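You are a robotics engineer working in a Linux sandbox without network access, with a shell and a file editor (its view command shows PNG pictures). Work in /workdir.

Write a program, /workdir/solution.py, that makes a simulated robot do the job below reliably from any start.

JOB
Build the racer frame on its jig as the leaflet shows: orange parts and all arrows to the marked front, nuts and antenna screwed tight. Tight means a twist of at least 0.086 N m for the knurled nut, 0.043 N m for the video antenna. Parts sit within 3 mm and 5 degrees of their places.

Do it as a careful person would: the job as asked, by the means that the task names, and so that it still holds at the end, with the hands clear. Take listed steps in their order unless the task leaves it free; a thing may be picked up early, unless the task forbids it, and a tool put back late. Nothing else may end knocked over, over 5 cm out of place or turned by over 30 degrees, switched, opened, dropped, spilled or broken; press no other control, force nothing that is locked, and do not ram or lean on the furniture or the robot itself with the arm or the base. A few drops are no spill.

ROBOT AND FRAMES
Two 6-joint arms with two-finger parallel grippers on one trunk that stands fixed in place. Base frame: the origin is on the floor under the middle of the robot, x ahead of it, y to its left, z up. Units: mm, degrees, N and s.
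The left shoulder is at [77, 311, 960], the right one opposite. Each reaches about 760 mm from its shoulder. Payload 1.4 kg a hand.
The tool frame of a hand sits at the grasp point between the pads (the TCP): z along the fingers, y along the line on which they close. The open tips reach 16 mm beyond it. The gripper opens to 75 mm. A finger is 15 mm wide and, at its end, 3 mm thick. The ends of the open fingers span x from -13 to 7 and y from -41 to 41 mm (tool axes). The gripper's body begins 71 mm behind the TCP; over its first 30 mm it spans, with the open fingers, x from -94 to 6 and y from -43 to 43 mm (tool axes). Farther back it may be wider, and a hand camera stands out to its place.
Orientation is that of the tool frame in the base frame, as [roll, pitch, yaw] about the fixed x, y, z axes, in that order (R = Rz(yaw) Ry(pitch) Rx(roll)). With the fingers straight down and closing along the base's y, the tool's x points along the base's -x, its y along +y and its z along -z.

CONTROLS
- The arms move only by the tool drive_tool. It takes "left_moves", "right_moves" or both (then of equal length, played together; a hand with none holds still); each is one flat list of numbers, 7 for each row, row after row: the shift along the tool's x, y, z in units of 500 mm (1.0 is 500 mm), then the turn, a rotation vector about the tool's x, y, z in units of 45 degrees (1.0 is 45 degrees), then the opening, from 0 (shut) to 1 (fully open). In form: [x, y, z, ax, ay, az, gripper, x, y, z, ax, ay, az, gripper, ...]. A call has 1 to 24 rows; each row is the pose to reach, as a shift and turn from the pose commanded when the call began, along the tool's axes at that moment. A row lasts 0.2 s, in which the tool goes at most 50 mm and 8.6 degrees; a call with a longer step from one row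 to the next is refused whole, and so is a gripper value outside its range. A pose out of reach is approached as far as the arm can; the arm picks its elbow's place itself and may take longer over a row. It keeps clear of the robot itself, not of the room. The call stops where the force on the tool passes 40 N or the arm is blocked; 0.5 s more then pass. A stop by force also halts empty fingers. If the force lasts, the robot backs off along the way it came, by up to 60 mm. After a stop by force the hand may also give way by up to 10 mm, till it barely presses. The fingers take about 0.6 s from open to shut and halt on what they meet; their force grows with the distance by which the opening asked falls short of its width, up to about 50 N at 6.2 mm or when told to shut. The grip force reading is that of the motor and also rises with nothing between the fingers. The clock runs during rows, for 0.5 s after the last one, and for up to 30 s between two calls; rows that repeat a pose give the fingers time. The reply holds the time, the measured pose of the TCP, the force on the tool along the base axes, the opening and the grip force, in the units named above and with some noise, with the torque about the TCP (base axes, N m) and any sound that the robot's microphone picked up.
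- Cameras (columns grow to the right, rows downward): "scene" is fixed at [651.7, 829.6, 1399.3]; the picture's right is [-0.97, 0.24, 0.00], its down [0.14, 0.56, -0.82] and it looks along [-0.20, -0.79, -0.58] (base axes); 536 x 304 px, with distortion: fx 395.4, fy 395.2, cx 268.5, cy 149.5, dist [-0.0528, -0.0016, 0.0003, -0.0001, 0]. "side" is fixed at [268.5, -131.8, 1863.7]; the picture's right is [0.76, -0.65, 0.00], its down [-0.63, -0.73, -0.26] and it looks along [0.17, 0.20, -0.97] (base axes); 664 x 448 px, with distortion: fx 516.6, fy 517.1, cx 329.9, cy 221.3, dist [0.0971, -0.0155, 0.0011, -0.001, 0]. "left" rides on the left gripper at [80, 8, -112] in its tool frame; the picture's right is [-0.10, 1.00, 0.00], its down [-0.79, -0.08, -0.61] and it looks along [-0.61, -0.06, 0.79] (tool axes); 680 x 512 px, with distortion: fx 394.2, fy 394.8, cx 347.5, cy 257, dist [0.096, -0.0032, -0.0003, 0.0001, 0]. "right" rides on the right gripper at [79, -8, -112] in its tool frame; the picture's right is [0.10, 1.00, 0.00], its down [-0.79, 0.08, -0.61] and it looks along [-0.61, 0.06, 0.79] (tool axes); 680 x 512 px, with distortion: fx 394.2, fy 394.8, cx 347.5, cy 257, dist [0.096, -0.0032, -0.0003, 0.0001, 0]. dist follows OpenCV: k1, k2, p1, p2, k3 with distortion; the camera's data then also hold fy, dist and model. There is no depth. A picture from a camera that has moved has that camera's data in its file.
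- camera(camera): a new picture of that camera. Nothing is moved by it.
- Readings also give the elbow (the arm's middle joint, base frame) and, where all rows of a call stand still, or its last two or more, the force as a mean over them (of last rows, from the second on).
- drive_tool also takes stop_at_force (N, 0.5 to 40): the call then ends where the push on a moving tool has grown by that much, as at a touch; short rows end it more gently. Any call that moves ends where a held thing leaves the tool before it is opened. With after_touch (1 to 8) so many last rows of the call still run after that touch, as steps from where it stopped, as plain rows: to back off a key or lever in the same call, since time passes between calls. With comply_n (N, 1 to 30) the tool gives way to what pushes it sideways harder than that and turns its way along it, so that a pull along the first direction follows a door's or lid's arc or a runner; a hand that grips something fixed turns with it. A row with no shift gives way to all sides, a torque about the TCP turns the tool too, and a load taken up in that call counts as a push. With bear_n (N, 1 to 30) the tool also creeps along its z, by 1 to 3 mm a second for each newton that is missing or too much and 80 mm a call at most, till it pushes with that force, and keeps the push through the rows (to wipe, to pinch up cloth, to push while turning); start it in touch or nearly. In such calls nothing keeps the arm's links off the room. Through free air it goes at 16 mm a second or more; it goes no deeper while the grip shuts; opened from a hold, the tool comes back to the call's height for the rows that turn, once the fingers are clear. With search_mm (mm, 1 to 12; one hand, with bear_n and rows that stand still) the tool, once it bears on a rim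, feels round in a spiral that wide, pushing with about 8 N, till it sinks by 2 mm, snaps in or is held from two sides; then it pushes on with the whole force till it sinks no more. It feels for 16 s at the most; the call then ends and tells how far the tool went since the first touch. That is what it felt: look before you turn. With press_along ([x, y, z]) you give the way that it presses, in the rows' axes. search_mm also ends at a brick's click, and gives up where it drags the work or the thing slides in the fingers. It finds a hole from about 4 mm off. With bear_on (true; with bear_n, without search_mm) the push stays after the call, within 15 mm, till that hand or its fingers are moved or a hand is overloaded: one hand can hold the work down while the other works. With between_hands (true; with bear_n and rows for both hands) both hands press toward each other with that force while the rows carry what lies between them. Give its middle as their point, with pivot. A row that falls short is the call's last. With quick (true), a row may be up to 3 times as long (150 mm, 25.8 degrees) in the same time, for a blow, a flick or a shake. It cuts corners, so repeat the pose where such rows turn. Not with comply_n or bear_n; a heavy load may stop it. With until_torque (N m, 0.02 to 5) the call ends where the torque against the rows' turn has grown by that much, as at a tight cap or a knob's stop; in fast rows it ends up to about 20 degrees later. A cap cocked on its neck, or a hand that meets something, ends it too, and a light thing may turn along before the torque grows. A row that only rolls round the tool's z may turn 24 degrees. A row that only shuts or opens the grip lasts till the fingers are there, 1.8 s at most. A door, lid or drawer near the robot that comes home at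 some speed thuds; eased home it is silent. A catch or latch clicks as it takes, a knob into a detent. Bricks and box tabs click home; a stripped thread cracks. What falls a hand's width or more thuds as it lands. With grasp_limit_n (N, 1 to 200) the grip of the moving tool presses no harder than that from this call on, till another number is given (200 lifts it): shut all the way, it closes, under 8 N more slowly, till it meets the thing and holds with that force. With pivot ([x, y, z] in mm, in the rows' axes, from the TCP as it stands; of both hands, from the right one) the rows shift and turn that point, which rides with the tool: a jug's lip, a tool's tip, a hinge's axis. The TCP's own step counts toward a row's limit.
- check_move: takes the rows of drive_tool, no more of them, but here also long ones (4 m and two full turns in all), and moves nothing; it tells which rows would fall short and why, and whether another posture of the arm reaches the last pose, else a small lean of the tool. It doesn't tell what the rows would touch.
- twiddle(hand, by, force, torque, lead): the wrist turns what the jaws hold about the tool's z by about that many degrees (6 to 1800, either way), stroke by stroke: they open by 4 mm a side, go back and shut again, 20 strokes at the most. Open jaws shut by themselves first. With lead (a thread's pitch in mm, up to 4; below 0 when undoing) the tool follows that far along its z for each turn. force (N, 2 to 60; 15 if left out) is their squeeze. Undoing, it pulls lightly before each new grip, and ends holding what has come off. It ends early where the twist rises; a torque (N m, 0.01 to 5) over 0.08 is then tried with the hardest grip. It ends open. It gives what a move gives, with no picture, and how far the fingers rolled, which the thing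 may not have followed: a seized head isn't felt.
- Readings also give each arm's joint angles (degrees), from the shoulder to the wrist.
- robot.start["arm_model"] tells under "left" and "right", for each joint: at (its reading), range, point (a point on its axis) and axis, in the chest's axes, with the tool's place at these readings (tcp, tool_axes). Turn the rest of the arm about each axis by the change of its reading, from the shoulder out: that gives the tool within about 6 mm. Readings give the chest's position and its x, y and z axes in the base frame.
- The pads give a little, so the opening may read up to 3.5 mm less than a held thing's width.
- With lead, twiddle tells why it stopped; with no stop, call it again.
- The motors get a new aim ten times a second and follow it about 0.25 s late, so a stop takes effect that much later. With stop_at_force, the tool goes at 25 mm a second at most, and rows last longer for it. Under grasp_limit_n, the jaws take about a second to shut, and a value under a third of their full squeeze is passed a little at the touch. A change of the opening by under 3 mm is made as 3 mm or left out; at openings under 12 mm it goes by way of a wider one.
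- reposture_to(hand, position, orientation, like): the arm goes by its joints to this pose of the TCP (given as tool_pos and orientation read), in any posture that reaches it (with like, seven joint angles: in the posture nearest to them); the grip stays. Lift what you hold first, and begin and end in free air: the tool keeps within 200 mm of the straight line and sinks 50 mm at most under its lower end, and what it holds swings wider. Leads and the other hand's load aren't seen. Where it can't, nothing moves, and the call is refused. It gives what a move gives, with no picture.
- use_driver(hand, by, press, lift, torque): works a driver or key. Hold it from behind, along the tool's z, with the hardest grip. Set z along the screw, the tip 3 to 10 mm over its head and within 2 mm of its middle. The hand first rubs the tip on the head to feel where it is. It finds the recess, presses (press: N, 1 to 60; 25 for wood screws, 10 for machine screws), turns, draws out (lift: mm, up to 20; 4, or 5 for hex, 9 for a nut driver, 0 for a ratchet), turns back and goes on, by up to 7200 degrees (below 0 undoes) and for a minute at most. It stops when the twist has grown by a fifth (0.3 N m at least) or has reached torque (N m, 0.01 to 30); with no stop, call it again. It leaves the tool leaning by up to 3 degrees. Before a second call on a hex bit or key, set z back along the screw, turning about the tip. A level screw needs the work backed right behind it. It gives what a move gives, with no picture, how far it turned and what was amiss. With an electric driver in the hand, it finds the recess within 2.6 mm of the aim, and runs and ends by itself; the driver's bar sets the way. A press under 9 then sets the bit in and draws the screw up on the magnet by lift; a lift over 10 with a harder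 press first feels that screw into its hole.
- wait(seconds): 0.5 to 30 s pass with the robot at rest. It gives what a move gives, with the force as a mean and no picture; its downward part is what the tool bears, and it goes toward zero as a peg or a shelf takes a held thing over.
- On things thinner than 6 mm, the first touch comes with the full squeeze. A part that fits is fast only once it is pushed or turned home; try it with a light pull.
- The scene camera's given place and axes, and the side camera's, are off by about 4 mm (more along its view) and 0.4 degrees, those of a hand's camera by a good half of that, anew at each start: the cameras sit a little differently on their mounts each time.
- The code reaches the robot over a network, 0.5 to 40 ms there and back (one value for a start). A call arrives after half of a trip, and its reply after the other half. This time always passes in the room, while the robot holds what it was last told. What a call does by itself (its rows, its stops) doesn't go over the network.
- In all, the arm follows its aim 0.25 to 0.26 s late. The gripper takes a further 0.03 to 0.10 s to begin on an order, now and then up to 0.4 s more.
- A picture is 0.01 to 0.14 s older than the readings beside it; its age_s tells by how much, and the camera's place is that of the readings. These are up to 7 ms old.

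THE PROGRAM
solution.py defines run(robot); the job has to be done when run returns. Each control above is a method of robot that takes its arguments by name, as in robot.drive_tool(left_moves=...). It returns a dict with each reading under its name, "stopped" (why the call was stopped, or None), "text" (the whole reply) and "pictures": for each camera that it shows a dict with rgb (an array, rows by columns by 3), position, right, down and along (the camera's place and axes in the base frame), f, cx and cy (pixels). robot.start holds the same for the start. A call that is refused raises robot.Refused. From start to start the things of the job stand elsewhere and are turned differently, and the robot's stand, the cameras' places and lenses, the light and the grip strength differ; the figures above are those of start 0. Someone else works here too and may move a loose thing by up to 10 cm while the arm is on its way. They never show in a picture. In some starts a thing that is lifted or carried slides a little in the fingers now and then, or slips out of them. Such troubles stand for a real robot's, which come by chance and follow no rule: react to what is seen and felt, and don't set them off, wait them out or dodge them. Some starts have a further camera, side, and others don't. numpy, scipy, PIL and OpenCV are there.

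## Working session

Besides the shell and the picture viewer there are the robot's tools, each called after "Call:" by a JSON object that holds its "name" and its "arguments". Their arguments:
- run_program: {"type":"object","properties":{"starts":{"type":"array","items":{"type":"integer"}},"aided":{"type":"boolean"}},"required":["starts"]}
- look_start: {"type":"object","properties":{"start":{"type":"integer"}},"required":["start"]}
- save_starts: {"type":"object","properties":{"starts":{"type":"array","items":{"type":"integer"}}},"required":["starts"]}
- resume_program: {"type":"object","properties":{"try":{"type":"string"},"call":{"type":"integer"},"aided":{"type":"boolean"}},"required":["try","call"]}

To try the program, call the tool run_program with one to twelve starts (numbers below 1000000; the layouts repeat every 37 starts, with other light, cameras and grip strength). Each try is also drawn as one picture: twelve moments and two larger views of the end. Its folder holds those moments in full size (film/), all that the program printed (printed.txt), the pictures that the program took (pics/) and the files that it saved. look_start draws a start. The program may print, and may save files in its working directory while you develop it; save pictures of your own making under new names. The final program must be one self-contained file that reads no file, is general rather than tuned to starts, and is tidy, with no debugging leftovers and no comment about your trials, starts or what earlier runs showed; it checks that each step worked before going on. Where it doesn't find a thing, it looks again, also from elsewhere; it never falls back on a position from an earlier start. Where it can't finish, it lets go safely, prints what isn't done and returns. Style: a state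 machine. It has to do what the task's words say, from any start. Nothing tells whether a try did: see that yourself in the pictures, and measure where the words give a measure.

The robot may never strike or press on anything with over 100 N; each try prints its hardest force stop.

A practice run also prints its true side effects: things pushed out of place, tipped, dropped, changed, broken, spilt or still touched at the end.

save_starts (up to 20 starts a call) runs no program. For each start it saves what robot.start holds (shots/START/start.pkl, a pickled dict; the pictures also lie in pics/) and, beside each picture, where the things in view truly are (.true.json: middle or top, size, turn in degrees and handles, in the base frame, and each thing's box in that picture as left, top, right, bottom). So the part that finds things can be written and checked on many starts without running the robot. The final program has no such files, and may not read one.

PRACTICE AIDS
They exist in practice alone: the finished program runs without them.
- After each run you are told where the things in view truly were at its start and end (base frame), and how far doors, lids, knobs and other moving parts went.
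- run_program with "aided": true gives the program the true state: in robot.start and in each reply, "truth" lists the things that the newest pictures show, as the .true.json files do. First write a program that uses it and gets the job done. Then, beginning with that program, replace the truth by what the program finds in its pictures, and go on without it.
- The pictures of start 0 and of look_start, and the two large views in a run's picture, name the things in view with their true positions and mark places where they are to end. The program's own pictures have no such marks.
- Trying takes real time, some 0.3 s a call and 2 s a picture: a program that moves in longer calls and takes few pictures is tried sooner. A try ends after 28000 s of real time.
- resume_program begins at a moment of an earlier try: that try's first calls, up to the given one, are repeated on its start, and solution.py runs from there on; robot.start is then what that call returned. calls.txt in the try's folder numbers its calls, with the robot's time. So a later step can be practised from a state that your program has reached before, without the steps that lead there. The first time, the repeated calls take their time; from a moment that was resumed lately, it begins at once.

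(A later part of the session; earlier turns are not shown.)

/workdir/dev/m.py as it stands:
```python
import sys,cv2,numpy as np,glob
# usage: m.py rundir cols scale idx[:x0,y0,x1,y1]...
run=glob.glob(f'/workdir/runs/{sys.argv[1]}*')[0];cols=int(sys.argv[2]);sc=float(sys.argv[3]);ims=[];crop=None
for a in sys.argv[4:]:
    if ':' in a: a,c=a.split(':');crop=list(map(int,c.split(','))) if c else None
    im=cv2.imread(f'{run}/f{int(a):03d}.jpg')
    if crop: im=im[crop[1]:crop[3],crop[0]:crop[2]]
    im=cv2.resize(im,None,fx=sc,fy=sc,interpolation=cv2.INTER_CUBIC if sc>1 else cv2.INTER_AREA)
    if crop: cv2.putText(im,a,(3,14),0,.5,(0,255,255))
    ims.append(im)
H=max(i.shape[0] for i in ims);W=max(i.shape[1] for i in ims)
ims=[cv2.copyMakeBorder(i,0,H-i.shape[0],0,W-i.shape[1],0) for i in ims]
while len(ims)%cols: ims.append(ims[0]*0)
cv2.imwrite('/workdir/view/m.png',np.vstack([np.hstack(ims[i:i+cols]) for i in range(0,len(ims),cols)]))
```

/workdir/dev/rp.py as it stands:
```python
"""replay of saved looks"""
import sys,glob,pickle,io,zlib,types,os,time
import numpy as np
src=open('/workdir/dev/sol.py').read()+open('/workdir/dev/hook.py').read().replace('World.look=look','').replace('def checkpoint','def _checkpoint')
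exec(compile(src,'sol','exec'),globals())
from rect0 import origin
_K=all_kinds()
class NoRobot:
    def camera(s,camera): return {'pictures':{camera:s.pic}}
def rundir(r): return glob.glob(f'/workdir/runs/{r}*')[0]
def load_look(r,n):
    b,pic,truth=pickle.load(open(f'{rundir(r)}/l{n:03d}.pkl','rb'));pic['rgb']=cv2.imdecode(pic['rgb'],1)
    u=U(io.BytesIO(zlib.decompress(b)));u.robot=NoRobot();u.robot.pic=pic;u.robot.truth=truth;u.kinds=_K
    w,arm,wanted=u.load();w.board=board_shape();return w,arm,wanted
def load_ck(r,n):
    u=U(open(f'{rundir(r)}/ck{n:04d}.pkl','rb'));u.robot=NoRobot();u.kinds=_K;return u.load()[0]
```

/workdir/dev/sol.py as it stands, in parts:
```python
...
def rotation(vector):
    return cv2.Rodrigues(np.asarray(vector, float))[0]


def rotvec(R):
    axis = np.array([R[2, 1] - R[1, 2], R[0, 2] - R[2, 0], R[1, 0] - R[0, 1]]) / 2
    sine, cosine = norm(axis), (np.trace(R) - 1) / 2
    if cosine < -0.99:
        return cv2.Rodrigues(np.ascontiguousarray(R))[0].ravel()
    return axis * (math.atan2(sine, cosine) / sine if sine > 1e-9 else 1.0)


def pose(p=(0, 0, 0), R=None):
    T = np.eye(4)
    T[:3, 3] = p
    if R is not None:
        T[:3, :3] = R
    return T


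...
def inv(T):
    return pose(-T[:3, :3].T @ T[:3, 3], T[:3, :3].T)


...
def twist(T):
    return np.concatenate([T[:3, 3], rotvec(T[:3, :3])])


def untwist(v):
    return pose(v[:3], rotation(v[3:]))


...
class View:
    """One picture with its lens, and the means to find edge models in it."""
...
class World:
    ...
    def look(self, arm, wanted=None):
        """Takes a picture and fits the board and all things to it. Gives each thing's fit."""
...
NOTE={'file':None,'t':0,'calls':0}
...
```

```bash
cd /workdir; grep -v "route\|film" runs/012_start21/log.txt | cut -c1-210 | head -125
```

```text
[0 0] board 1.05 [440.94  25.98 741.82  -0.    -0.     0.  ]
[0 0] STATE survey wall 3 cpu 3
[1 5]   off [-0.91  0.4   0.3 ] [0.2  0.25 0.24] worst 0.99 trim [0. 0. 0. 0. 0. 0.] F [ 0.  -0.7  0.3]
[2 11]   off [-0.52 -0.71  1.57] [ 0.3  -0.05  0.07] worst 0.88 trim [0. 0. 0. 0. 0. 0.] F [ 0.8 -0.2 -0.8]
[3 11] mount right 0.91 [-0.74 -0.01 -5.12 -0.01  0.    0.  ]
[3 11] look right board 0.67 632 moved [ 1.88 -5.37 -0.33 -0.18  2.37 -2.55] botto:0.90/0.9/826
[3 11]   found blue motor arm [ 66.35 195.91   8.06] yaw -89.42 lean 0.24 share 0.70 0.74 0.87 dist 403.79
[3 11]   found arm clamp [  54.71 -162.62    8.23] yaw 0.01 lean 0.39 share 0.80 1.00 1.00 dist 365.60
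[3 11]   found speed controller [ -34.91 -162.99    6.96] yaw 89.54 lean 0.31 share 0.86 0.53 0.99 dist 320.20
[4 17]   off [-0.22  1.01 -2.78] [-0.67  0.2  -0.24] worst 1.04 trim [ 0.13  0.18 -0.39 -0.07  0.01 -0.02] F [ 0.5  0.5 -0.8]
[5 17] look right board 0.61 406 moved [ 1.19 -1.66  1.81  0.21  0.35  0.1 ] botto:0.76/0.9/150 arm c:0.80/1.0/342 speed:0.81/0.7/531
[5 17]   found top plate [  55.05 -266.87    8.06] yaw -179.92 lean 0.15 share 0.79 1.00 1.00 dist 319.47
[5 17]   found flight controller [ -34.9  -238.99    7.03] yaw 0.06 lean 0.07 share 0.83 0.65 1.00 dist 275.49
[5 17]   found video antenna [ -41.91 -269.87    6.32] yaw -28.79 lean 86.89 share 0.86 0.74 1.00 dist 285.23
[6 21]   off [-0.2  -1.48  0.42] [-0.03 -0.14 -0.08] worst 1.49 trim [ 0.19 -0.08  0.3   0.09 -0.04  0.04] F [-0.3  0.2  0. ]
[7 21] look right board 0.80 424 moved [ 0.21  0.99  1.44 -0.02 -0.29 -0.03] botto:0.81/0.7/577 arm c:0.77/1.0/226 top p:0.76/1.0/524 speed:0.72/0.1/157 fligh:0.75/0.4/576 video:0.83/0.5/191
[7 21]   found camera cage [-169.79 -154.84   -0.01] yaw 99.56 lean 0.13 share 0.74 0.78 1.00 dist 304.62
[7 21]   found tail mount [-193.91 -334.93    0.06] yaw 7.22 lean 0.16 share 0.79 0.71 1.00 dist 281.61
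[7 21]   found knurled nut [-134.39  -70.09    0.  ] yaw 1.58 lean 0.02 share 0.99 0.66 1.00 dist 375.03
[8 25]   off [-0.45 -0.07  1.3 ] [-0.13 -0.1   0.08] worst 0.45 trim [ 0.24  0.29  0.2   0.1  -0.    0.06] F [-0.3  1.4  0. ]
[9 30]   off [-0.39  0.47  1.72] [-0.2  -0.05 -0.29] worst 0.61 trim [ 0.23 -0.1  -0.08 -0.05 -0.06 -0.06] F [-1.2  1.2 -0.7]
[10 30] mount left 0.82 [ 0.66  1.1  -4.07 -0.    0.    0.  ]
[10 30] look left board 0.78 484 moved [ 1.2  -0.46 -0.24  0.16  1.36 -2.9 ] botto:0.86/0.9/846 blue :0.58/0.5/276 arm c:0.80/1.0/375 top p:0.75/1.0/431 speed:0.83/0.6/528 fligh:0.78/0.4/116
[11 34]   off [ 0.45 -0.99 -1.53] [ 0.24  0.28 -0.32] worst 1.09 trim [ 0.32 -0.22 -0.51 -0.   -0.05  0.01] F [ 0.8 -0.1 -0.1]
[12 34] look left board 0.75 449 moved [-2.4   1.97  1.69 -0.4   0.23 -0.13] botto:0.78/1.0/434 blue :0.78/0.4/470
[12 34]   found orange motor arm [  1.51 195.46   8.21] yaw -90.06 lean 0.15 share 0.70 0.53 1.00 dist 281.22
[12 34]   found blue motor arm [-61.77 195.47   8.13] yaw -89.56 lean 0.18 share 0.70 0.67 1.00 dist 254.37
[13 38]   off [ 0.73 -0.05 -0.68] [-0.39  0.24  0.03] worst 0.73 trim [ 0.21  0.03 -0.12 -0.06 -0.12  0.09] F [ 1.2  0.9 -0.1]
[14 38] look left board 0.83 721 moved [ 0.55  0.51  0.57  0.1  -0.01  0.1 ] botto:0.84/0.9/745 orang:0.77/0.9/225 blue :0.73/0.7/479 arm c:0.68/1.0/87 top p:0.76/1.0/468 speed:0.76/0.2/509 fligh:0.68/0.5/460 c
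[14 38]   found orange motor arm [-125.63  195.6     8.14] yaw -89.75 lean 0.04 share 0.67 0.91 0.87 dist 328.69
[14 38]   found knurled nut [-129.29   -3.77    0.01] yaw -0.68 lean 0.01 share 0.89 0.56 1.00 dist 308.24
[14 38]   found knurled nut [-147.4    89.09   -0.02] yaw 1.00 lean 0.03 share 0.86 0.63 1.00 dist 292.14
[14 38] STATE choose wall 74 cpu 14
[14 38] TRUTH bottom -0.1,0.1,0.0,0d; orange -0.4,2.7,0.3,-0d; orange 0.2,2.6,0.2,0d; blue m -0.6,2.5,0.4,0d; blue m -0.1,2.5,0.1,0d; arm cl -0.0,-0.1,-0.1,0d; top pl 0.0,0.1,-0.1,-0d; speed  -0.1,0.1,0.0,-0d; 
[14 38] PLAN blue motor arm cost 0.9 left G[-43.3   0.   13.6] y-90t24 open 25.4 > y-45t24 seat rel 0.0
[14 38] STATE fetch wall 74 cpu 14
[15 45]   off [-0.07 -0.94  0.9 ] [ 0.13 -0.17  0.11] worst 0.94 trim [ 0.03  0.04  0.05  0.03 -0.18  0.09] F [-1.2  0.2  0.1]
[16 45] look left board 0.75 468 moved [-1.02  0.99  0.34  0.17 -0.35 -0.39] botto:0.79/0.8/190 orang:0.68/0.9/439 blue :0.68/0.9/434 blue :0.64/0.9/313 arm c:0.58/1.0/203 camer:0.72/1.0/15 knurl:0.85/0.7/62 kn
[16 45]   found knurled nut [-145.17   27.02    0.05] yaw -0.22 lean 0.07 share 0.89 0.69 1.00 dist 418.15
[17 47]   off [ 1.35 -0.21  3.37] [ 0.18 -0.61  0.06] worst 1.37 trim [ 0.05  0.28 -0.18  0.   -0.14  0.06] F [-0.2  0.2  0.1]
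[18 48]   off [-0.73  0.1  -0.5 ] [0.23 0.21 0.08] worst 0.73 trim [-0.9   0.42 -2.54 -0.12  0.29  0.02] F [ 0.3  0.  -0.7]
[19 48] look left board 0.80 326 moved [ 0.01  0.28 -0.39 -0.02 -0.06  0.02] botto:0.82/0.9/108 orang:0.58/0.8/450 blue :0.60/0.8/458 blue :0.57/0.9/281 knurl:0.86/0.7/80 knurl:0.85/0.5/73 knurl:0.89/0.7/80
[20 50]   off [-0.01  0.02  0.35] [0.01 0.1  0.08] worst 0.02 trim [-0.9   0.42 -2.54 -0.12  0.29  0.02] F [-0.5  0.2  0.2]
[21 50] look left board 0.78 235 moved [ 0.11  0.11  0.07  0.   -0.01 -0.02] orang:0.51/0.8/402 blue :0.58/0.8/461 blue :0.60/0.9/260 knurl:0.82/0.7/40 knurl:0.73/0.6/63 knurl:0.88/0.8/80
[21 50]   off [ 0.69 -1.55  0.53] [-0.38  0.05 -0.27] worst 1.70 trim [-0.9   0.42 -2.54 -0.12  0.29  0.02] F [-0.5  0.2  0.2]
[22 51]   off [-0.22 -0.17  0.39] [-0.18  0.02 -0.26] worst 0.28 trim [-0.9   0.42 -2.54 -0.12  0.29  0.02] F [ 0.6 -0.4  0.2]
[23 53] gripped blue motor arm 12.00 for 12.40
[25 54] look left board 0.75 270 moved [-0.43  0.01 -0.23  0.06 -0.   -0.02] botto:0.80/0.8/65 orang:0.60/0.8/455 blue :0.63/0.9/298 knurl:0.94/0.5/80 knurl:0.86/0.7/80 knurl:0.77/0.7/74 knurl:0.89/0.7/80 blue 
[25 54] STATE choose wall 107 cpu 16
[25 54] TRUTH bottom -0.3,0.1,-0.0,-0d; orange -0.7,3.1,-0.3,-0d; orange 0.2,2.6,0.2,0d; blue m -0.3,2.6,0.0,1d; arm cl 0.5,-0.2,-0.6,0d; top pl 0.0,0.1,-0.1,-0d; speed  -0.1,0.1,0.0,-0d; flight 0.1,0.1,-0.0,0d
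[25 54] PLAN blue motor arm cost 0.5 left G[-40.7  -0.2  10.2] held > y-46t25 seat rel 0.0
[25 54] STATE mount wall 107 cpu 16
[26 60]   off [-3.41  2.11 -3.47] [ 0.14  0.71 -0.08] worst 4.01 trim [-0.9   0.42 -2.54 -0.12  0.29  0.02] F [0.  1.2 0.2]
[27 60] look left board 0.74 262 moved [-2.11 -0.06  0.19 -0.01 -0.17  0.08] botto:0.83/1.0/154 arm c:0.78/1.0/379 top p:0.70/0.9/540 speed:0.80/0.7/480 fligh:0.81/0.6/468 video:0.79/0.5/154 blue :0.75/0.5/289
[28 61]   off [-1.53  1.07 -1.37] [-0.04  0.49 -0.18] worst 1.87 trim [-0.05 -0.1  -1.67 -0.16  0.11  0.04] F [-1.   0.2 -0.6]
[29 62]   off [-0.53  0.47 -1.19] [0.02 0.16 0.25] worst 0.71 trim [ 1.03 -0.79 -0.56 -0.13 -0.23  0.16] F [ 0.7 -0.1 -0.2]
[30 63]   off [-0.01 -0.04  1.67] [-0.11  0.01  0.25] worst 0.08 trim [ 1.03 -0.79 -0.56 -0.13 -0.23  0.16] F [ 0.1 -0.2 -0.1]
[31 64]   off [0.09 0.27 0.27] [-0.11  0.01  0.25] worst 0.32 trim [ 0.95 -0.87 -1.76 -0.05 -0.24 -0.01] F [-0.6  0.  -0.2]
[32 64] look left board 0.77 241 moved [-0.04 -0.07  0.32 -0.01  0.03 -0.02] botto:0.82/1.0/143 arm c:0.78/1.0/379 top p:0.68/0.9/539 speed:0.79/0.7/346 fligh:0.77/0.7/363 video:0.87/0.5/141 blue :0.78/0.5/290
[32 64]   off [ 0.86 -0.09  0.49] [-0.15  0.01  0.19] worst 0.88 trim [ 0.95 -0.87 -1.76 -0.05 -0.24 -0.01] F [-0.6  0.  -0.2]
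[33 65]   off [-0.66  0.31 -1.03] [0.03 0.14 0.2 ] worst 0.74 trim [ 0.95 -0.87 -1.76 -0.05 -0.24 -0.01] F [-1.   1.3 -0.3]
[34 66]   off [-0.56  0.41 -0.93] [0.03 0.14 0.2 ] worst 0.70 trim [ 1.32 -1.15 -0.98 -0.07 -0.33 -0.14] F [-0.1  0.7 -0.5]
[35 67]   off [ 0.41 -0.29 -0.63] [-0.03 -0.2  -0.22] worst 0.51 trim [ 1.63 -1.51 -0.27 -0.09 -0.43 -0.28] F [-0.9  1.2 -0.2]
[36 67] look left board 0.77 240 moved [-0.16 -0.28 -0.22 -0.03 -0.    0.02] botto:0.84/1.0/143 arm c:0.75/1.0/380 top p:0.68/0.9/539 speed:0.81/0.7/348 fligh:0.78/0.7/371 video:0.81/0.6/148 blue :0.79/0.5/290
[36 67]   off [ 1.32 -0.63 -0.67] [-0.08 -0.11 -0.23] worst 1.47 trim [ 1.63 -1.51 -0.27 -0.09 -0.43 -0.28] F [-0.9  1.2 -0.2]
[37 68]   off [ 0.55 -0.04 -0.75] [-0.02 -0.09 -0.23] worst 0.58 trim [ 1.63 -1.51 -0.27 -0.09 -0.43 -0.28] F [-0.2  0.8 -0.7]
[38 68] look left board 0.77 236 moved [-0.05 -0.01  0.03  0.   -0.02  0.01] botto:0.83/1.0/144 arm c:0.75/1.0/380 top p:0.69/0.9/539 speed:0.81/0.7/345 fligh:0.78/0.7/365 video:0.82/0.6/143 blue :0.79/0.5/290
[38 68]   off [ 1.21 -0.52 -0.51] [-0.06 -0.07 -0.25] worst 1.33 trim [ 1.63 -1.51 -0.27 -0.09 -0.43 -0.28] F [-0.2  0.8 -0.7]
[39 70]   off [ 0.44  0.08 -0.6 ] [ 0.   -0.04 -0.26] worst 0.48 trim [ 1.63 -1.51 -0.27 -0.09 -0.43 -0.28] F [-1.   0.5  0. ]
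[40 70] look left board 0.77 236 moved [0.03 0.02 0.07 0.   0.   0.  ] botto:0.81/1.0/144 arm c:0.74/1.0/383 top p:0.69/0.9/539 speed:0.80/0.7/342 fligh:0.78/0.7/365 video:0.82/0.6/141 blue :0.80/0.5/290
[40 70]   off [ 1.15 -0.51 -0.45] [-0.07 -0.04 -0.27] worst 1.27 trim [ 1.63 -1.51 -0.27 -0.09 -0.43 -0.28] F [-1.   0.5  0. ]
[41 71]   off [ 0.79 -0.12  1.29] [-0.08 -0.09 -0.27] worst 0.82 trim [ 1.63 -1.51 -0.27 -0.09 -0.43 -0.28] F [-0.1  0.4  0.4]
[42 71]   off [ 1.09 -0.63  3.21] [-0.15 -0.16 -0.27] worst 1.28 trim [ 1.44 -1.43 -0.27 -0.09 -0.43 -0.28] F [-0.3  0.6  0.6]
[43 72]   off [ 2.27 -1.83  4.56] [-0.41 -0.59 -0.33] worst 2.92 trim [ 1.16 -1.21 -0.27 -0.09 -0.43 -0.28] F [ 0.8  0.1 -0.2]
[44 73]   off [ 2.48 -2.32  3.48] [-0.48 -0.66 -0.33] worst 3.40 trim [ 0.56 -0.63 -0.27 -0.09 -0.43 -0.28] F [ 2.7 -1.9  0.7]
[45 74]   off [ 0.28 -0.54  1.41] [-0.35 -0.38 -0.37] worst 0.63 trim [-0.1   0.1  -0.27 -0.09 -0.43 -0.28] F [-0.1  0.1 -0.5]
[46 74] look left board 0.68 243 moved [ 0.21  0.76 -0.18 -0.09  0.01 -0.09] botto:0.33/0.9/152 arm c:0.74/1.0/385 top p:0.69/0.9/540 speed:0.80/0.7/295 fligh:0.78/0.7/353 video:0.85/0.6/133 blue :0.76/0.5/290
[46 74]   off [ 2.23 -1.29 -5.09] [-0.43 -0.29 -1.41] worst 2.64 trim [-0.1   0.3  -0.27 -0.09 -0.43 -0.28] F [-0.1  0.1 -0.5]
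[47 75]   off [-1.33  1.57 -1.4 ] [ 0.07 -0.03 -0.75] worst 2.07 trim [-0.1   0.3  -0.27 -0.09 -0.43 -0.28] F [-2.5  2.4 -0.9]
[48 76]   off [-0.63  0.48  0.38] [ 0.07 -0.02 -0.75] worst 0.81 trim [ 0.42 -0.05 -0.27 -0.09 -0.43 -0.28] F [-2.3  1.8 -0.6]
[49 76]   off [0.83 1.54 1.28] [ 0.07 -0.02 -0.65] worst 1.85 trim [ 0.72 -0.07 -0.27 -0.09 -0.43 -0.28] F [ 1.6 -0.2 -0.1]
[50 77]   off [1.18 0.19 2.34] [ 0.01 -0.23 -0.71] worst 1.29 trim [ 0.58 -0.43 -0.27 -0.09 -0.43 -0.28] F [0.  0.7 0. ]
[51 78]   off [0.08 0.52 1.55] [ 0.01 -0.23 -0.51] worst 0.60 trim [ 0.35 -0.37 -0.27 -0.09 -0.43 -0.28] F [ 0.2  0.7 -0.4]
[52 78]   off [ 1.35 -0.54  3.62] [-0.19 -0.45 -0.41] worst 1.48 trim [ 0.41 -0.45 -0.27 -0.09 -0.43 -0.28] F [0.  0.  0.4]
[53 79]   off [ 2.89 -2.21  6.63] [-0.59 -1.03 -0.37] worst 3.65 trim [ 0.09 -0.23 -0.27 -0.09 -0.43 -0.28] F [0.5 0.6 0.9]
[54 79] look left board 0.63 191 moved [ 0.33 -0.45  0.12  0.07  0.07  0.01] botto:0.18/0.7/337 arm c:0.74/1.0/329 top p:0.71/0.9/540 speed:0.59/0.4/229 fligh:0.72/0.6/230 video:0.97/0.6/95 blue :0.75/0.5/257
[57 83] look left board 0.68 223 moved [-1.17 -0.41 -0.69  0.03 -0.17  0.05] botto:0.29/0.8/121 blue :0.32/0.3/376 arm c:0.77/1.0/386 top p:0.70/0.9/540 speed:0.78/0.7/343 fligh:0.80/0.7/348 video:0.88/0.6/132
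[57 83] SEATED blue motor arm [0. 0. 0. 0. 0. 0.] frame [-1.83 -0.76  0.22  0.27 -0.24  0.91]
[57 83] STATE choose wall 213 cpu 19
[57 83] TRUTH bottom -2.0,56.0,7.2,179d tilt100/0; orange -0.7,3.1,-0.3,-0d; orange 0.2,2.6,0.2,0d; blue m -7.3,6.9,-10.8,-0d tilt3/0; blue m -0.3,2.6,0.0,1d; arm cl 0.1,-0.3,-0.3,-0d; top pl -0.2,0.2,-0.2,-1d;
[57 83] PLAN blue motor arm cost 0.6 left G[-42.3   0.   13.6] y-89t18 open 25.4 > y46t18 seat rel 0.0
[57 83] STATE fetch wall 213 cpu 19
[58 88]   off [ 0.57 -1.07  0.51] [ 0.05 -0.63 -0.17] worst 1.21 trim [ 0.09 -0.23 -0.27 -0.09 -0.43 -0.28] F [0.6 0.  1.2]
[59 88] look left board 0.76 458 moved [-1.05  0.5  -0.13 -0.22  0.    0.06] botto:0.49/1.0/104 orang:0.61/0.9/408 orang:0.71/0.8/443 blue :0.73/0.9/438
[60 90]   off [ 0.62 -0.73  1.18] [-0.19 -0.48 -0.04] worst 0.96 trim [-0.05  0.04 -0.39 -0.1  -0.27 -0.24] F [-0.4 -0.5 -0.8]
[61 90] look left board 0.75 340 moved [-0.1   0.12 -0.   -0.   -0.1   0.01] orang:0.58/0.8/446 orang:0.70/0.9/449 blue :0.67/0.9/460
[62 92]   off [-0.26 -0.44  1.16] [-0.14 -0.46 -0.15] worst 0.51 trim [-0.05  0.04 -0.39 -0.1  -0.27 -0.24] F [-0.8  0.2  0. ]
[63 93]   off [-0.62 -0.34 -0.61] [-0.08  0.2  -0.17] worst 0.71 trim [ 0.14  0.34 -1.2  -0.01  0.05 -0.14] F [ 0.2 -0.4  0.6]
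[64 93] look left board 0.71 250 moved [ 0.08  0.11 -0.06 -0.01 -0.01  0.01] orang:0.66/0.8/453 orang:0.73/0.8/386 blue :0.63/0.9/460
[64 93]   off [ 0.09 -1.79 -0.5 ] [-0.29  0.22 -0.16] worst 1.79 trim [ 0.14  0.34 -1.2  -0.01  0.05 -0.14] F [ 0.2 -0.4  0.6]
[65 94]   off [-0.57 -0.3  -0.77] [-0.1   0.21 -0.12] worst 0.64 trim [ 0.14  0.34 -1.2  -0.01  0.05 -0.14] F [ 0.2 -0.8  0.8]
[66 96] gripped blue motor arm 12.40 for 12.40
[68 97] look left board 0.76 340 moved [ 0.34 -0.16 -0.12 -0.02 -0.03 -0.07] orang:0.59/0.8/444 orang:0.68/0.8/455 blue :0.56/0.8/289
[68 97] STATE choose wall 242 cpu 21
[68 97] TRUTH bottom -5.2,57.6,6.8,178d tilt100/1; orange -0.1,2.8,0.2,0d; orange -0.8,2.5,-0.3,-0d; blue m -7.3,6.9,-10.8,-0d tilt3/0; arm cl 0.1,-0.3,-0.3,-0d; top pl -0.2,0.2,-0.2,-1d; speed  -0.2,-0.5,-0.2,
[68 97] PLAN blue motor arm cost 0.2 left G[-38.6  -0.1  12. ] held > y45t19 seat rel 0.0
[68 97] STATE mount wall 243 cpu 21
[70 106]   off [-0.53  1.37 -0.93] [-0.15  0.46 -0.08] worst 1.47 trim [ 0.14  0.34 -1.2  -0.01  0.05 -0.14] F [ 0.   0.9 -0.4]
[71 106] look left board 0.83 279 moved [ 0.12  0.29  0.45 -0.16 -0.17  0.1 ] botto:0.40/0.9/120 orang:0.67/0.9/406 blue :0.58/0.8/293
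[72 107]   off [-0.8   1.    0.37] [-0.24  0.3  -0.04] worst 1.28 trim [ 0.27  0.   -0.97  0.03 -0.06 -0.12] F [ 0.  -0.3  0. ]
[73 108]   off [-0.76  0.11 -0.48] [-0.03  0.24 -0.  ] worst 0.77 trim [ 0.77 -0.72 -1.02  0.2  -0.27 -0.09] F [-0.6 -0.1 -1.1]
[74 109]   off [ 0.12 -0.76  0.82] [-0.22  0.03 -0.1 ] worst 0.78 trim [ 0.77 -0.72 -1.02  0.2  -0.27 -0.09] F [-0.2  0.4 -0.1]
[75 110]   off [ 0.27 -0.62  0.82] [-0.23  0.03 -0.  ] worst 0.67 trim [ 0.65 -0.18 -1.5   0.36 -0.29 -0.02] F [ 0.6  0.  -0.8]
[76 111]   off [ 0.15 -0.07 -0.96] [ 0.26 -0.03 -0.1 ] worst 0.18 trim [ 0.45  0.22 -1.97  0.51 -0.31 -0.02] F [ 0.3 -0.3 -0.7]
[77 111] look left board 0.74 298 moved [-0.28  0.04  0.06 -0.01 -0.07  0.  ] botto:0.41/0.9/124 orang:0.67/0.9/392 blue :0.57/0.8/277
[77 111]   off [-0.73  0.15 -0.84] [0.13 0.06 0.11] worst 0.76 trim [ 0.45  0.22 -1.97  0.51 -0.31 -0.02] F [ 0.3 -0.3 -0.7]
[78 112]   off [-0.5  -0.02 -0.68] [ 0.01 -0.01  0.06] worst 0.51 trim [ 0.45  0.22 -1.97  0.51 -0.31 -0.02] F [-0.2 -0.1 -0.4]
[79 112] look left board 0.73 298 moved [ 0.1  -0.01  0.1   0.   -0.02  0.01] botto:0.45/0.9/113 orang:0.65/0.9/392 blue :0.56/0.8/270
[79 112]   off [-0.97  0.07 -0.49] [0.09 0.05 0.15] worst 0.99 trim [ 0.45  0.22 -1.97  0.51 -0.31 -0.02] F [-0.2 -0.1 -0.4]
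[80 114]   off [-0.84  0.26 -3.89] [0.23 0.11 0.11] worst 0.89 trim [ 0.45  0.22 -1.97  0.51 -0.31 -0.02] F [-2.3  1.5 -0.5]
[81 115]   off [ 0.3  -0.01 -1.  ] [0.16 0.04 0.18] worst 0.32 trim [ 1.07  0.03  0.7   0.35 -0.39 -0.1 ] F [0.2 0.2 0.4]
[82 115] look left board 0.74 291 moved [-0.07 -0.16  0.11 -0.01 -0.02 -0.01] botto:0.43/0.9/114 orang:0.71/0.9/391 blue :0.58/0.9/270
[82 115]   off [-0.38 -0.04 -1.01] [ 0.26 -0.02  0.11] worst 0.40 trim [ 1.07  0.03  0.7   0.35 -0.39 -0.1 ] F [0.2 0.2 0.4]
[83 116]   off [ 0.26 -0.03  0.73] [ 0.15 -0.15  0.09] worst 0.27 trim [ 1.07  0.03  0.7   0.35 -0.39 -0.1 ] F [ 0.3 -0.7  0.2]
[84 117]   off [ 1.1  -0.46  1.33] [ 0.02 -0.28  0.13] worst 1.21 trim [ 1.01  0.03  0.7   0.35 -0.39 -0.1 ] F [-0.1  0.4  0.7]
```

```bash
cd /workdir && grep "film" runs/012_start21/log.txt | sed -n 11,19p | tr '\n' ' '; python3 dev/m.py 012_start21 2 0.75 14 15 16 17
```

```text
[27 60]   film 10 [32 64]   film 11 [36 67]   film 12 [38 68]   film 13 [40 70]   film 14 [46 74]   film 15 [54 79]   film 16 [57 83]   film 17 [59 88]   film 18 
```

View /workdir/view/m.png

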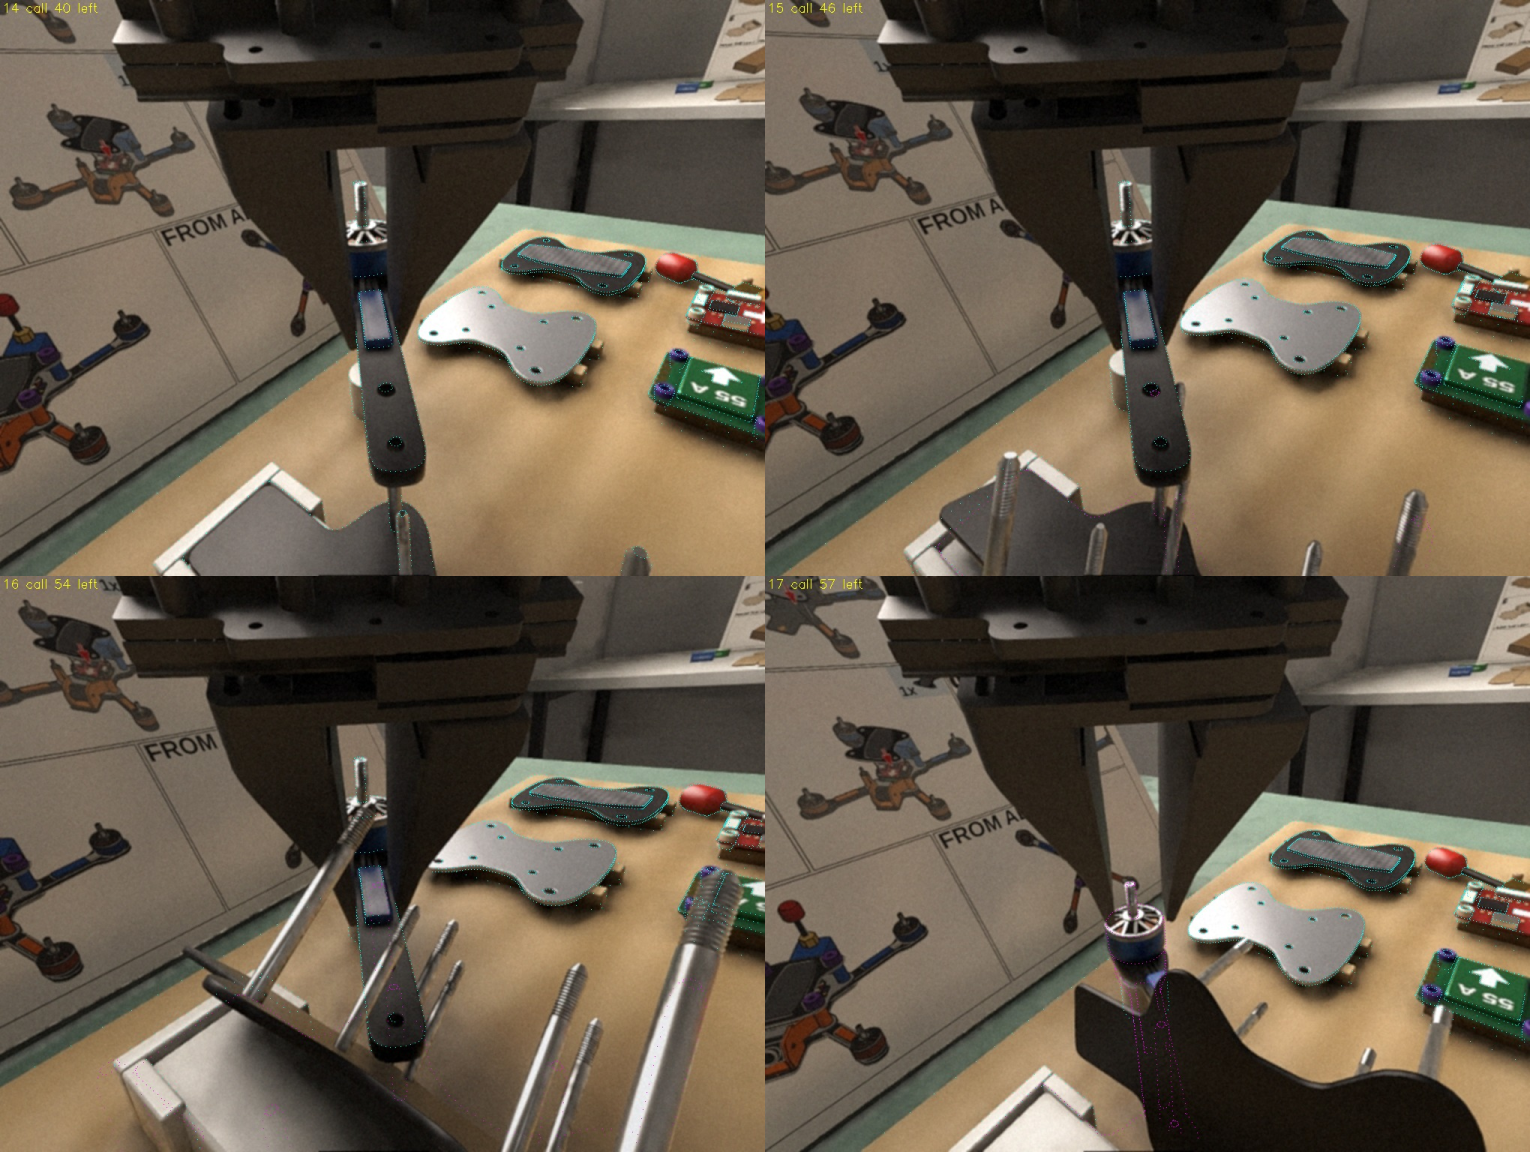

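```bash
cd /workdir/dev && cat > t25.py <<'E'
from rp import *
for n in (7,8,10,11,12,13,14,20,21,23,24,25):
    w,arm,wanted=load_look('012_start21',n);r0=arm.read;t0=arm.tool;th=arm.held or wanted;T0=th.T;F0=w.frame.T;NOTE['print']=0
    w.look(arm,wanted);k=[1,1,1,57,57,57]
    print(n,'read',twist(inv(r0)@arm.read)*k,'tool',twist(inv(t0)@arm.tool)*k,'thing',twist(inv(T0)@th.T)*k,'frame',twist(w.frame.T)*k)
print(twist(arm.rig)*k,twist(w.arms[1].rig)*k)
E
python3 t25.py
```

```text
7 read [-1.28  0.94  0.43  0.08 -0.19 -0.04] tool [-1.26  0.78  0.83  0.09 -0.15 -0.1 ] thing [-0.17 -0.04 -0.23  0.1   0.29  0.08] frame [-0.29  0.08  0.05  0.01 -0.06 -0.3 ]
8 read [-1.35  0.74  0.43  0.04 -0.19 -0.01] tool [-1.43  0.73  0.35  0.03 -0.2  -0.  ] thing [-0.16  0.26 -0.07 -0.08  0.19  0.33] frame [-0.29  0.08  0.05  0.   -0.06 -0.3 ]
10 read [-0.93  0.34  0.39  0.04 -0.14 -0.03] tool [ 0.89  0.65  0.04  0.07 -0.03 -0.26] thing [-0.25  0.2   0.35  0.08  0.23  0.  ] frame [-0.1   0.13  0.03  0.18 -0.09 -0.05]
11 read [-0.92  0.13  0.66  0.05 -0.12 -0.01] tool [-0.93  0.21  0.38  0.06 -0.14  0.01] thing [-0.2   0.03  0.13 -0.01  0.11 -0.01] frame [-0.11  0.08  0.06  0.16 -0.07 -0.03]
12 read [-0.98  0.03  0.31  0.03 -0.06 -0.02] tool [-0.84  0.34  0.57  0.05 -0.05 -0.04] thing [-0.16  0.    0.07  0.03  0.06 -0.02] frame [-0.14  0.07  0.07  0.18 -0.13 -0.04]
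13 read [-0.93  0.09  0.27  0.03 -0.06 -0.02] tool [-0.89  0.13  0.26  0.02 -0.04 -0.03] thing [-0.11 -0.01  0.05  0.01  0.04 -0.02] frame [-0.14  0.06  0.05  0.21 -0.14 -0.02]
14 read [-0.89  0.1   0.36  0.03 -0.06 -0.01] tool [-0.93  0.1   0.32  0.02 -0.06 -0.01] thing [-0.07  0.01  0.04 -0.02  0.02 -0.  ] frame [-0.13  0.07  0.04  0.22 -0.15 -0.01]
20 read [-1.23  0.81  0.18 -0.   -0.2  -0.06] tool [-1.33  0.76  0.25 -0.01 -0.19 -0.07] thing [-0.1   0.1   0.03  0.01  0.02  0.07] frame [-4.65  0.62 -0.23  0.08 -0.82 -0.08]
21 read [-0.99  0.67  0.2   0.05 -0.2  -0.02] tool [-1.36  0.9   0.33  0.05 -0.18  0.05] thing [-3.13 -0.63  0.53  0.57 -0.24 -0.26] frame [-4.65  0.62 -0.23  0.08 -0.82 -0.08]
23 read [ 0.31  0.25  0.15 -0.14 -0.04 -0.  ] tool [ 0.6   0.17  0.17 -0.14  0.02 -0.  ] thing [-0.33 -0.01 -0.09 -0.14  0.22 -0.02] frame [-4.28 -0.3  -0.29 -0.06 -0.85 -0.32]
24 read [ 0.31  0.23  0.16 -0.15 -0.04  0.02] tool [ 0.22  0.22  0.06 -0.15 -0.02  0.01] thing [-0.18 -0.05  0.05 -0.1   0.12 -0.03] frame [-4.25 -0.57 -0.36 -0.18 -0.79 -0.4 ]
25 read [ 0.24  0.16  0.18 -0.07 -0.1   0.04] tool [ 0.32  0.31  0.08 -0.07 -0.08  0.05] thing [-0.14 -0.03  0.02 -0.07  0.07 -0.03] frame [-4.14 -0.59 -0.41 -0.26 -0.72 -0.39]
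[  79.39    7.03 -112.66  -28.15  -31.11   91.25] [  79.68   -7.84 -111.81  -30.33  -27.52   80.6 ]
```

```bash
cd /workdir/dev && cat > t26.py <<'E'
from rp import *
from scipy.optimize import least_squares
for run in ('012_start21','012_start16','012_start0'):
  D={'left':[],'right':[]}
  for f in sorted(glob.glob(rundir(run)+'/l*.pkl'))[:70]:
    w,arm,wanted=load_look(run,int(f[-7:-4]));D[arm.hand].append((arm.shoulder@arm.read,View(arm.robot.pic).given,arm.rig,arm.mount))
  for h,d in D.items():
    if len(d)<8: continue
    def res(x):
        out=[]
        for T,C,rig,_ in d:
            P=T@rig@untwist(x[:6]);P=pose(P[:3,3]+x[6:9],rotation(x[9:])@P[:3,:3]);out.append(twist(inv(P)@C)*[1,1,1,140,140,140])
        return np.ravel(out)
    s=least_squares(res,np.zeros(12));r=res(s.x).reshape(-1,6)
    print(run,h,len(d),'rig',(d[0][2]@untwist(s.x[:6]))[:3,3],'mount',d[-1][3][:3,3],'dR',rotvec((d[0][2]@untwist(s.x[:6]))[:3,:3].T@d[-1][3][:3,:3])*57,'world',s.x[6:9],s.x[9:]*57,'rms',r.std(0),'max',np.abs(r).max(0))
E
python3 t26.py; cd ..; for r in 16 0 10; do echo == $r; grep "TRUTH" runs/012_start$r/log.txt | head -1 | cut -c1-600;  grep "PLAN\|TROUBLE\|SEATED\|not eng\|gone\|REPLY" runs/012_start$r/log.txt | cut -c1-170 | head -24; done
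```

```text
012_start21 left 50 rig [  79.48    7.77 -111.77] mount [  80.93    7.84 -116.56] dR [0.01 0.14 0.07] world [ 0.13 -0.78  0.67] [-0.03  0.1   0.02] rms [0.18 0.16 0.11 0.07 0.07 0.05] max [0.43 0.58 0.28 0.12 0.16 0.15]
012_start16 left 67 rig [  79.51    7.8  -111.99] mount [  78.91    7.89 -111.37] dR [-0.14  0.03  0.09] world [-1.   -0.48  0.58] [ 0.04 -0.05 -0.06] rms [0.16 0.18 0.2  0.07 0.09 0.07] max [0.47 0.51 0.57 0.17 0.27 0.15]
012_start0 left 67 rig [  79.58    7.81 -111.81] mount [  77.89    7.32 -111.38] dR [-0.08  0.12  0.07] world [ 0.99 -0.22  0.72] [ 0.05 -0.07 -0.02] rms [0.19 0.17 0.13 0.07 0.1  0.05] max [0.49 0.4  0.33 0.17 0.25 0.12]
== 16
[15 37] TRUTH bottom -0.1,0.0,-0.0,-0d; orange -0.4,2.7,0.3,0d; orange 0.1,2.7,0.2,0d; blue m -0.1,2.6,-0.4,-1d; blue m 0.3,2.9,-0.3,0d; arm cl 0.1,0.1,-0.2,0d; top pl -0.2,0.1,0.1,0d; speed  -0.0,0.2,-0.0,-0d; flight -0.1,0.2,0.1,-0d; camera -0.4,0.6,0.7,0d; tail m 0.3,0.8,0.3,-0d; knurle -0.2,0.1,-0.1; knurle -0.3,0.1,0.0; knurle -0.3,0.2,-0.0; knurle -0.5,0.2,-0.0; video  0.4,0.7,-0.2 tilt87/87 | missing []
[15 37] PLAN blue motor arm cost 1.3 left G[-44.4   0.   13.4] y-90t30 open 25.4 > y-45t30 seat rel 0.0
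[25 53] PLAN blue motor arm cost 0.7 left G[-42.9   0.1  13.1] held > y-45t30 seat rel 0.0
[52 78] not engaged
[74 97] SEATED blue motor arm [ 1.55 -2.21  0.3   2.31  0.25 -5.1 ] frame [-0.31  0.09  0.01  0.15 -0.4   0.21]
[74 97] PLAN blue motor arm cost 1.2 left G[-42.3   0.   13.6] y-92t20 open 25.4 > y45t18 seat rel 0.0
[86 113] PLAN blue motor arm cost 0.6 left G[-41.5   0.   10.5] held > y46t20 seat rel 0.0
[121 147] SEATED blue motor arm [-1.36  0.27  0.11 -0.18  1.11 -0.32] frame [-0.27  0.34 -0.15 -0.01 -0.59 -0.29]
[121 147] PLAN orange motor arm cost 0.9 left G[-42.3   0.   13.6] y-90t18 open 25.4 > y-135t18 seat rel 0.0
[135 167] PLAN orange motor arm cost 0.4 left G[-39.6  -0.2  12.2] held > y-135t18 seat rel 0.0
[158 189] not engaged
[186 212] not engaged
[209 231] not engaged
[219 239] not engaged
[237 253] not engaged
[237 253] TROUBLE the orange motor arm does not go onto its pins
[239 255] PLAN orange motor arm cost 0.5 left G[-39.7  -0.3  11. ] held > y-135t20 seat rel 0.0
[256 267] not engaged
[277 284] not engaged
[297 300] not engaged
[314 313] not engaged
[330 325] not engaged
[330 325] TROUBLE the orange motor arm does not go onto its pins
== 0
[15 34] TRUTH bottom -0.1,0.1,0.0,-0d; orange -0.4,2.5,0.3,0d; orange 0.1,2.6,0.2,0d; blue m -0.5,2.4,0.2,0d; blue m -0.1,2.3,0.2,0d; arm cl 0.0,0.1,-0.1,0d; top pl 0.0,-0.0,-0.2,-0d; speed  -0.2,0.3,0.3,0d; flight -0.0,0.1,0.0,0d; camera -0.2,-0.5,0.7,-1d; knurle -0.1,0.1,-0.1; knurle -0.3,0.1,0.0; knurle -0.3,0.1,0.0; knurle -0.2,0.1,0.0; video  -0.3,0.1,-0.2 | missing ['tail mount']
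[15 34] PLAN blue motor arm cost 6.7 left G[-47.8   0.   16.4] y-90t48 open 25.4 > y-45t48 seat rel 0.0
[25 51] PLAN blue motor arm cost 5.0 left G[-45.8  -0.6  15.1] held > y-45t48 seat rel 1.5
[39 66] not engaged
[64 85] not engaged
[78 97] not engaged
[103 116] not engaged
[125 133] not engaged
[125 133] TROUBLE the blue motor arm does not go onto its pins
[127 135] PLAN blue motor arm cost 6.3 left G[-44.5  -0.5  14.5] held > y-45t49 seat rel 6.5
[150 153] not engaged
[172 171] not engaged
[182 178] not engaged
[204 195] not engaged
[227 213] not engaged
[227 213] TROUBLE the blue motor arm does not go onto its pins
[229 215] PLAN blue motor arm cost 8.2 left G[-45.3  -0.5  14.4] held > y-45t52 seat rel 9.0
[240 223] not engaged
[255 235] not engaged
[286 260] not engaged
[304 274] not engaged
[326 290] not engaged
[326 290] TROUBLE the blue motor arm does not go onto its pins
[328 292] PLAN blue motor arm cost 8.5 left G[-46.3  -0.4  14.4] held > y-45t52 seat rel 9.0
[364 321] not engaged
== 10
[14 33] TRUTH bottom -0.2,0.1,0.0,-0d; orange -0.5,2.6,0.3,0d; orange -0.0,2.7,0.2,0d; blue m -0.3,2.4,-0.1,0d; blue m -0.4,2.3,0.2,0d; arm cl -0.0,-0.1,-0.2,0d; top pl -0.0,-0.1,-0.3,-0d; speed  -0.1,0.2,0.1,0d; flight -0.1,0.0,0.1,-0d; camera 0.2,-0.7,0.8,-0d; knurle -0.1,0.1,-0.1; knurle -0.2,0.2,-0.0; knurle -0.3,0.2,-0.0; knurle -0.3,0.2,0.0; video  -0.2,-0.2,-0.4 tilt87/87 | missing ['tail mount']
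[14 33] PLAN blue motor arm cost 6.1 right G[-1.7 -6.4 24.4] y-15t42 open 33.0 > y30t42 seat rel 0.0
[27 58] PLAN blue motor arm cost 1.7 right G[-1.6 -4.8 24.2] held > y32t40 seat rel 0.0
[63 92] not engaged
[79 105] not engaged
[94 117] not engaged
[110 130] not engaged
[125 140] not engaged
[125 140] TROUBLE the blue motor arm does not go onto its pins
[127 142] PLAN blue motor arm cost 1.4 right G[-2.4 -5.7 24.4] held > y31t43 seat rel 0.0
[160 170] not engaged
[192 197] not engaged
[216 218] not engaged
[227 227] not engaged
[237 235] not engaged
[237 235] TROUBLE the blue motor arm does not go onto its pins
[239 237] PLAN blue motor arm cost 1.4 right G[-2.6 -6.5 24.3] held > y31t44 seat rel 0.0
[253 249] not engaged
[267 260] not engaged
[285 275] not engaged
[299 287] not engaged
[313 298] not engaged
[313 298] TROUBLE the blue motor arm does not go onto its pins
```

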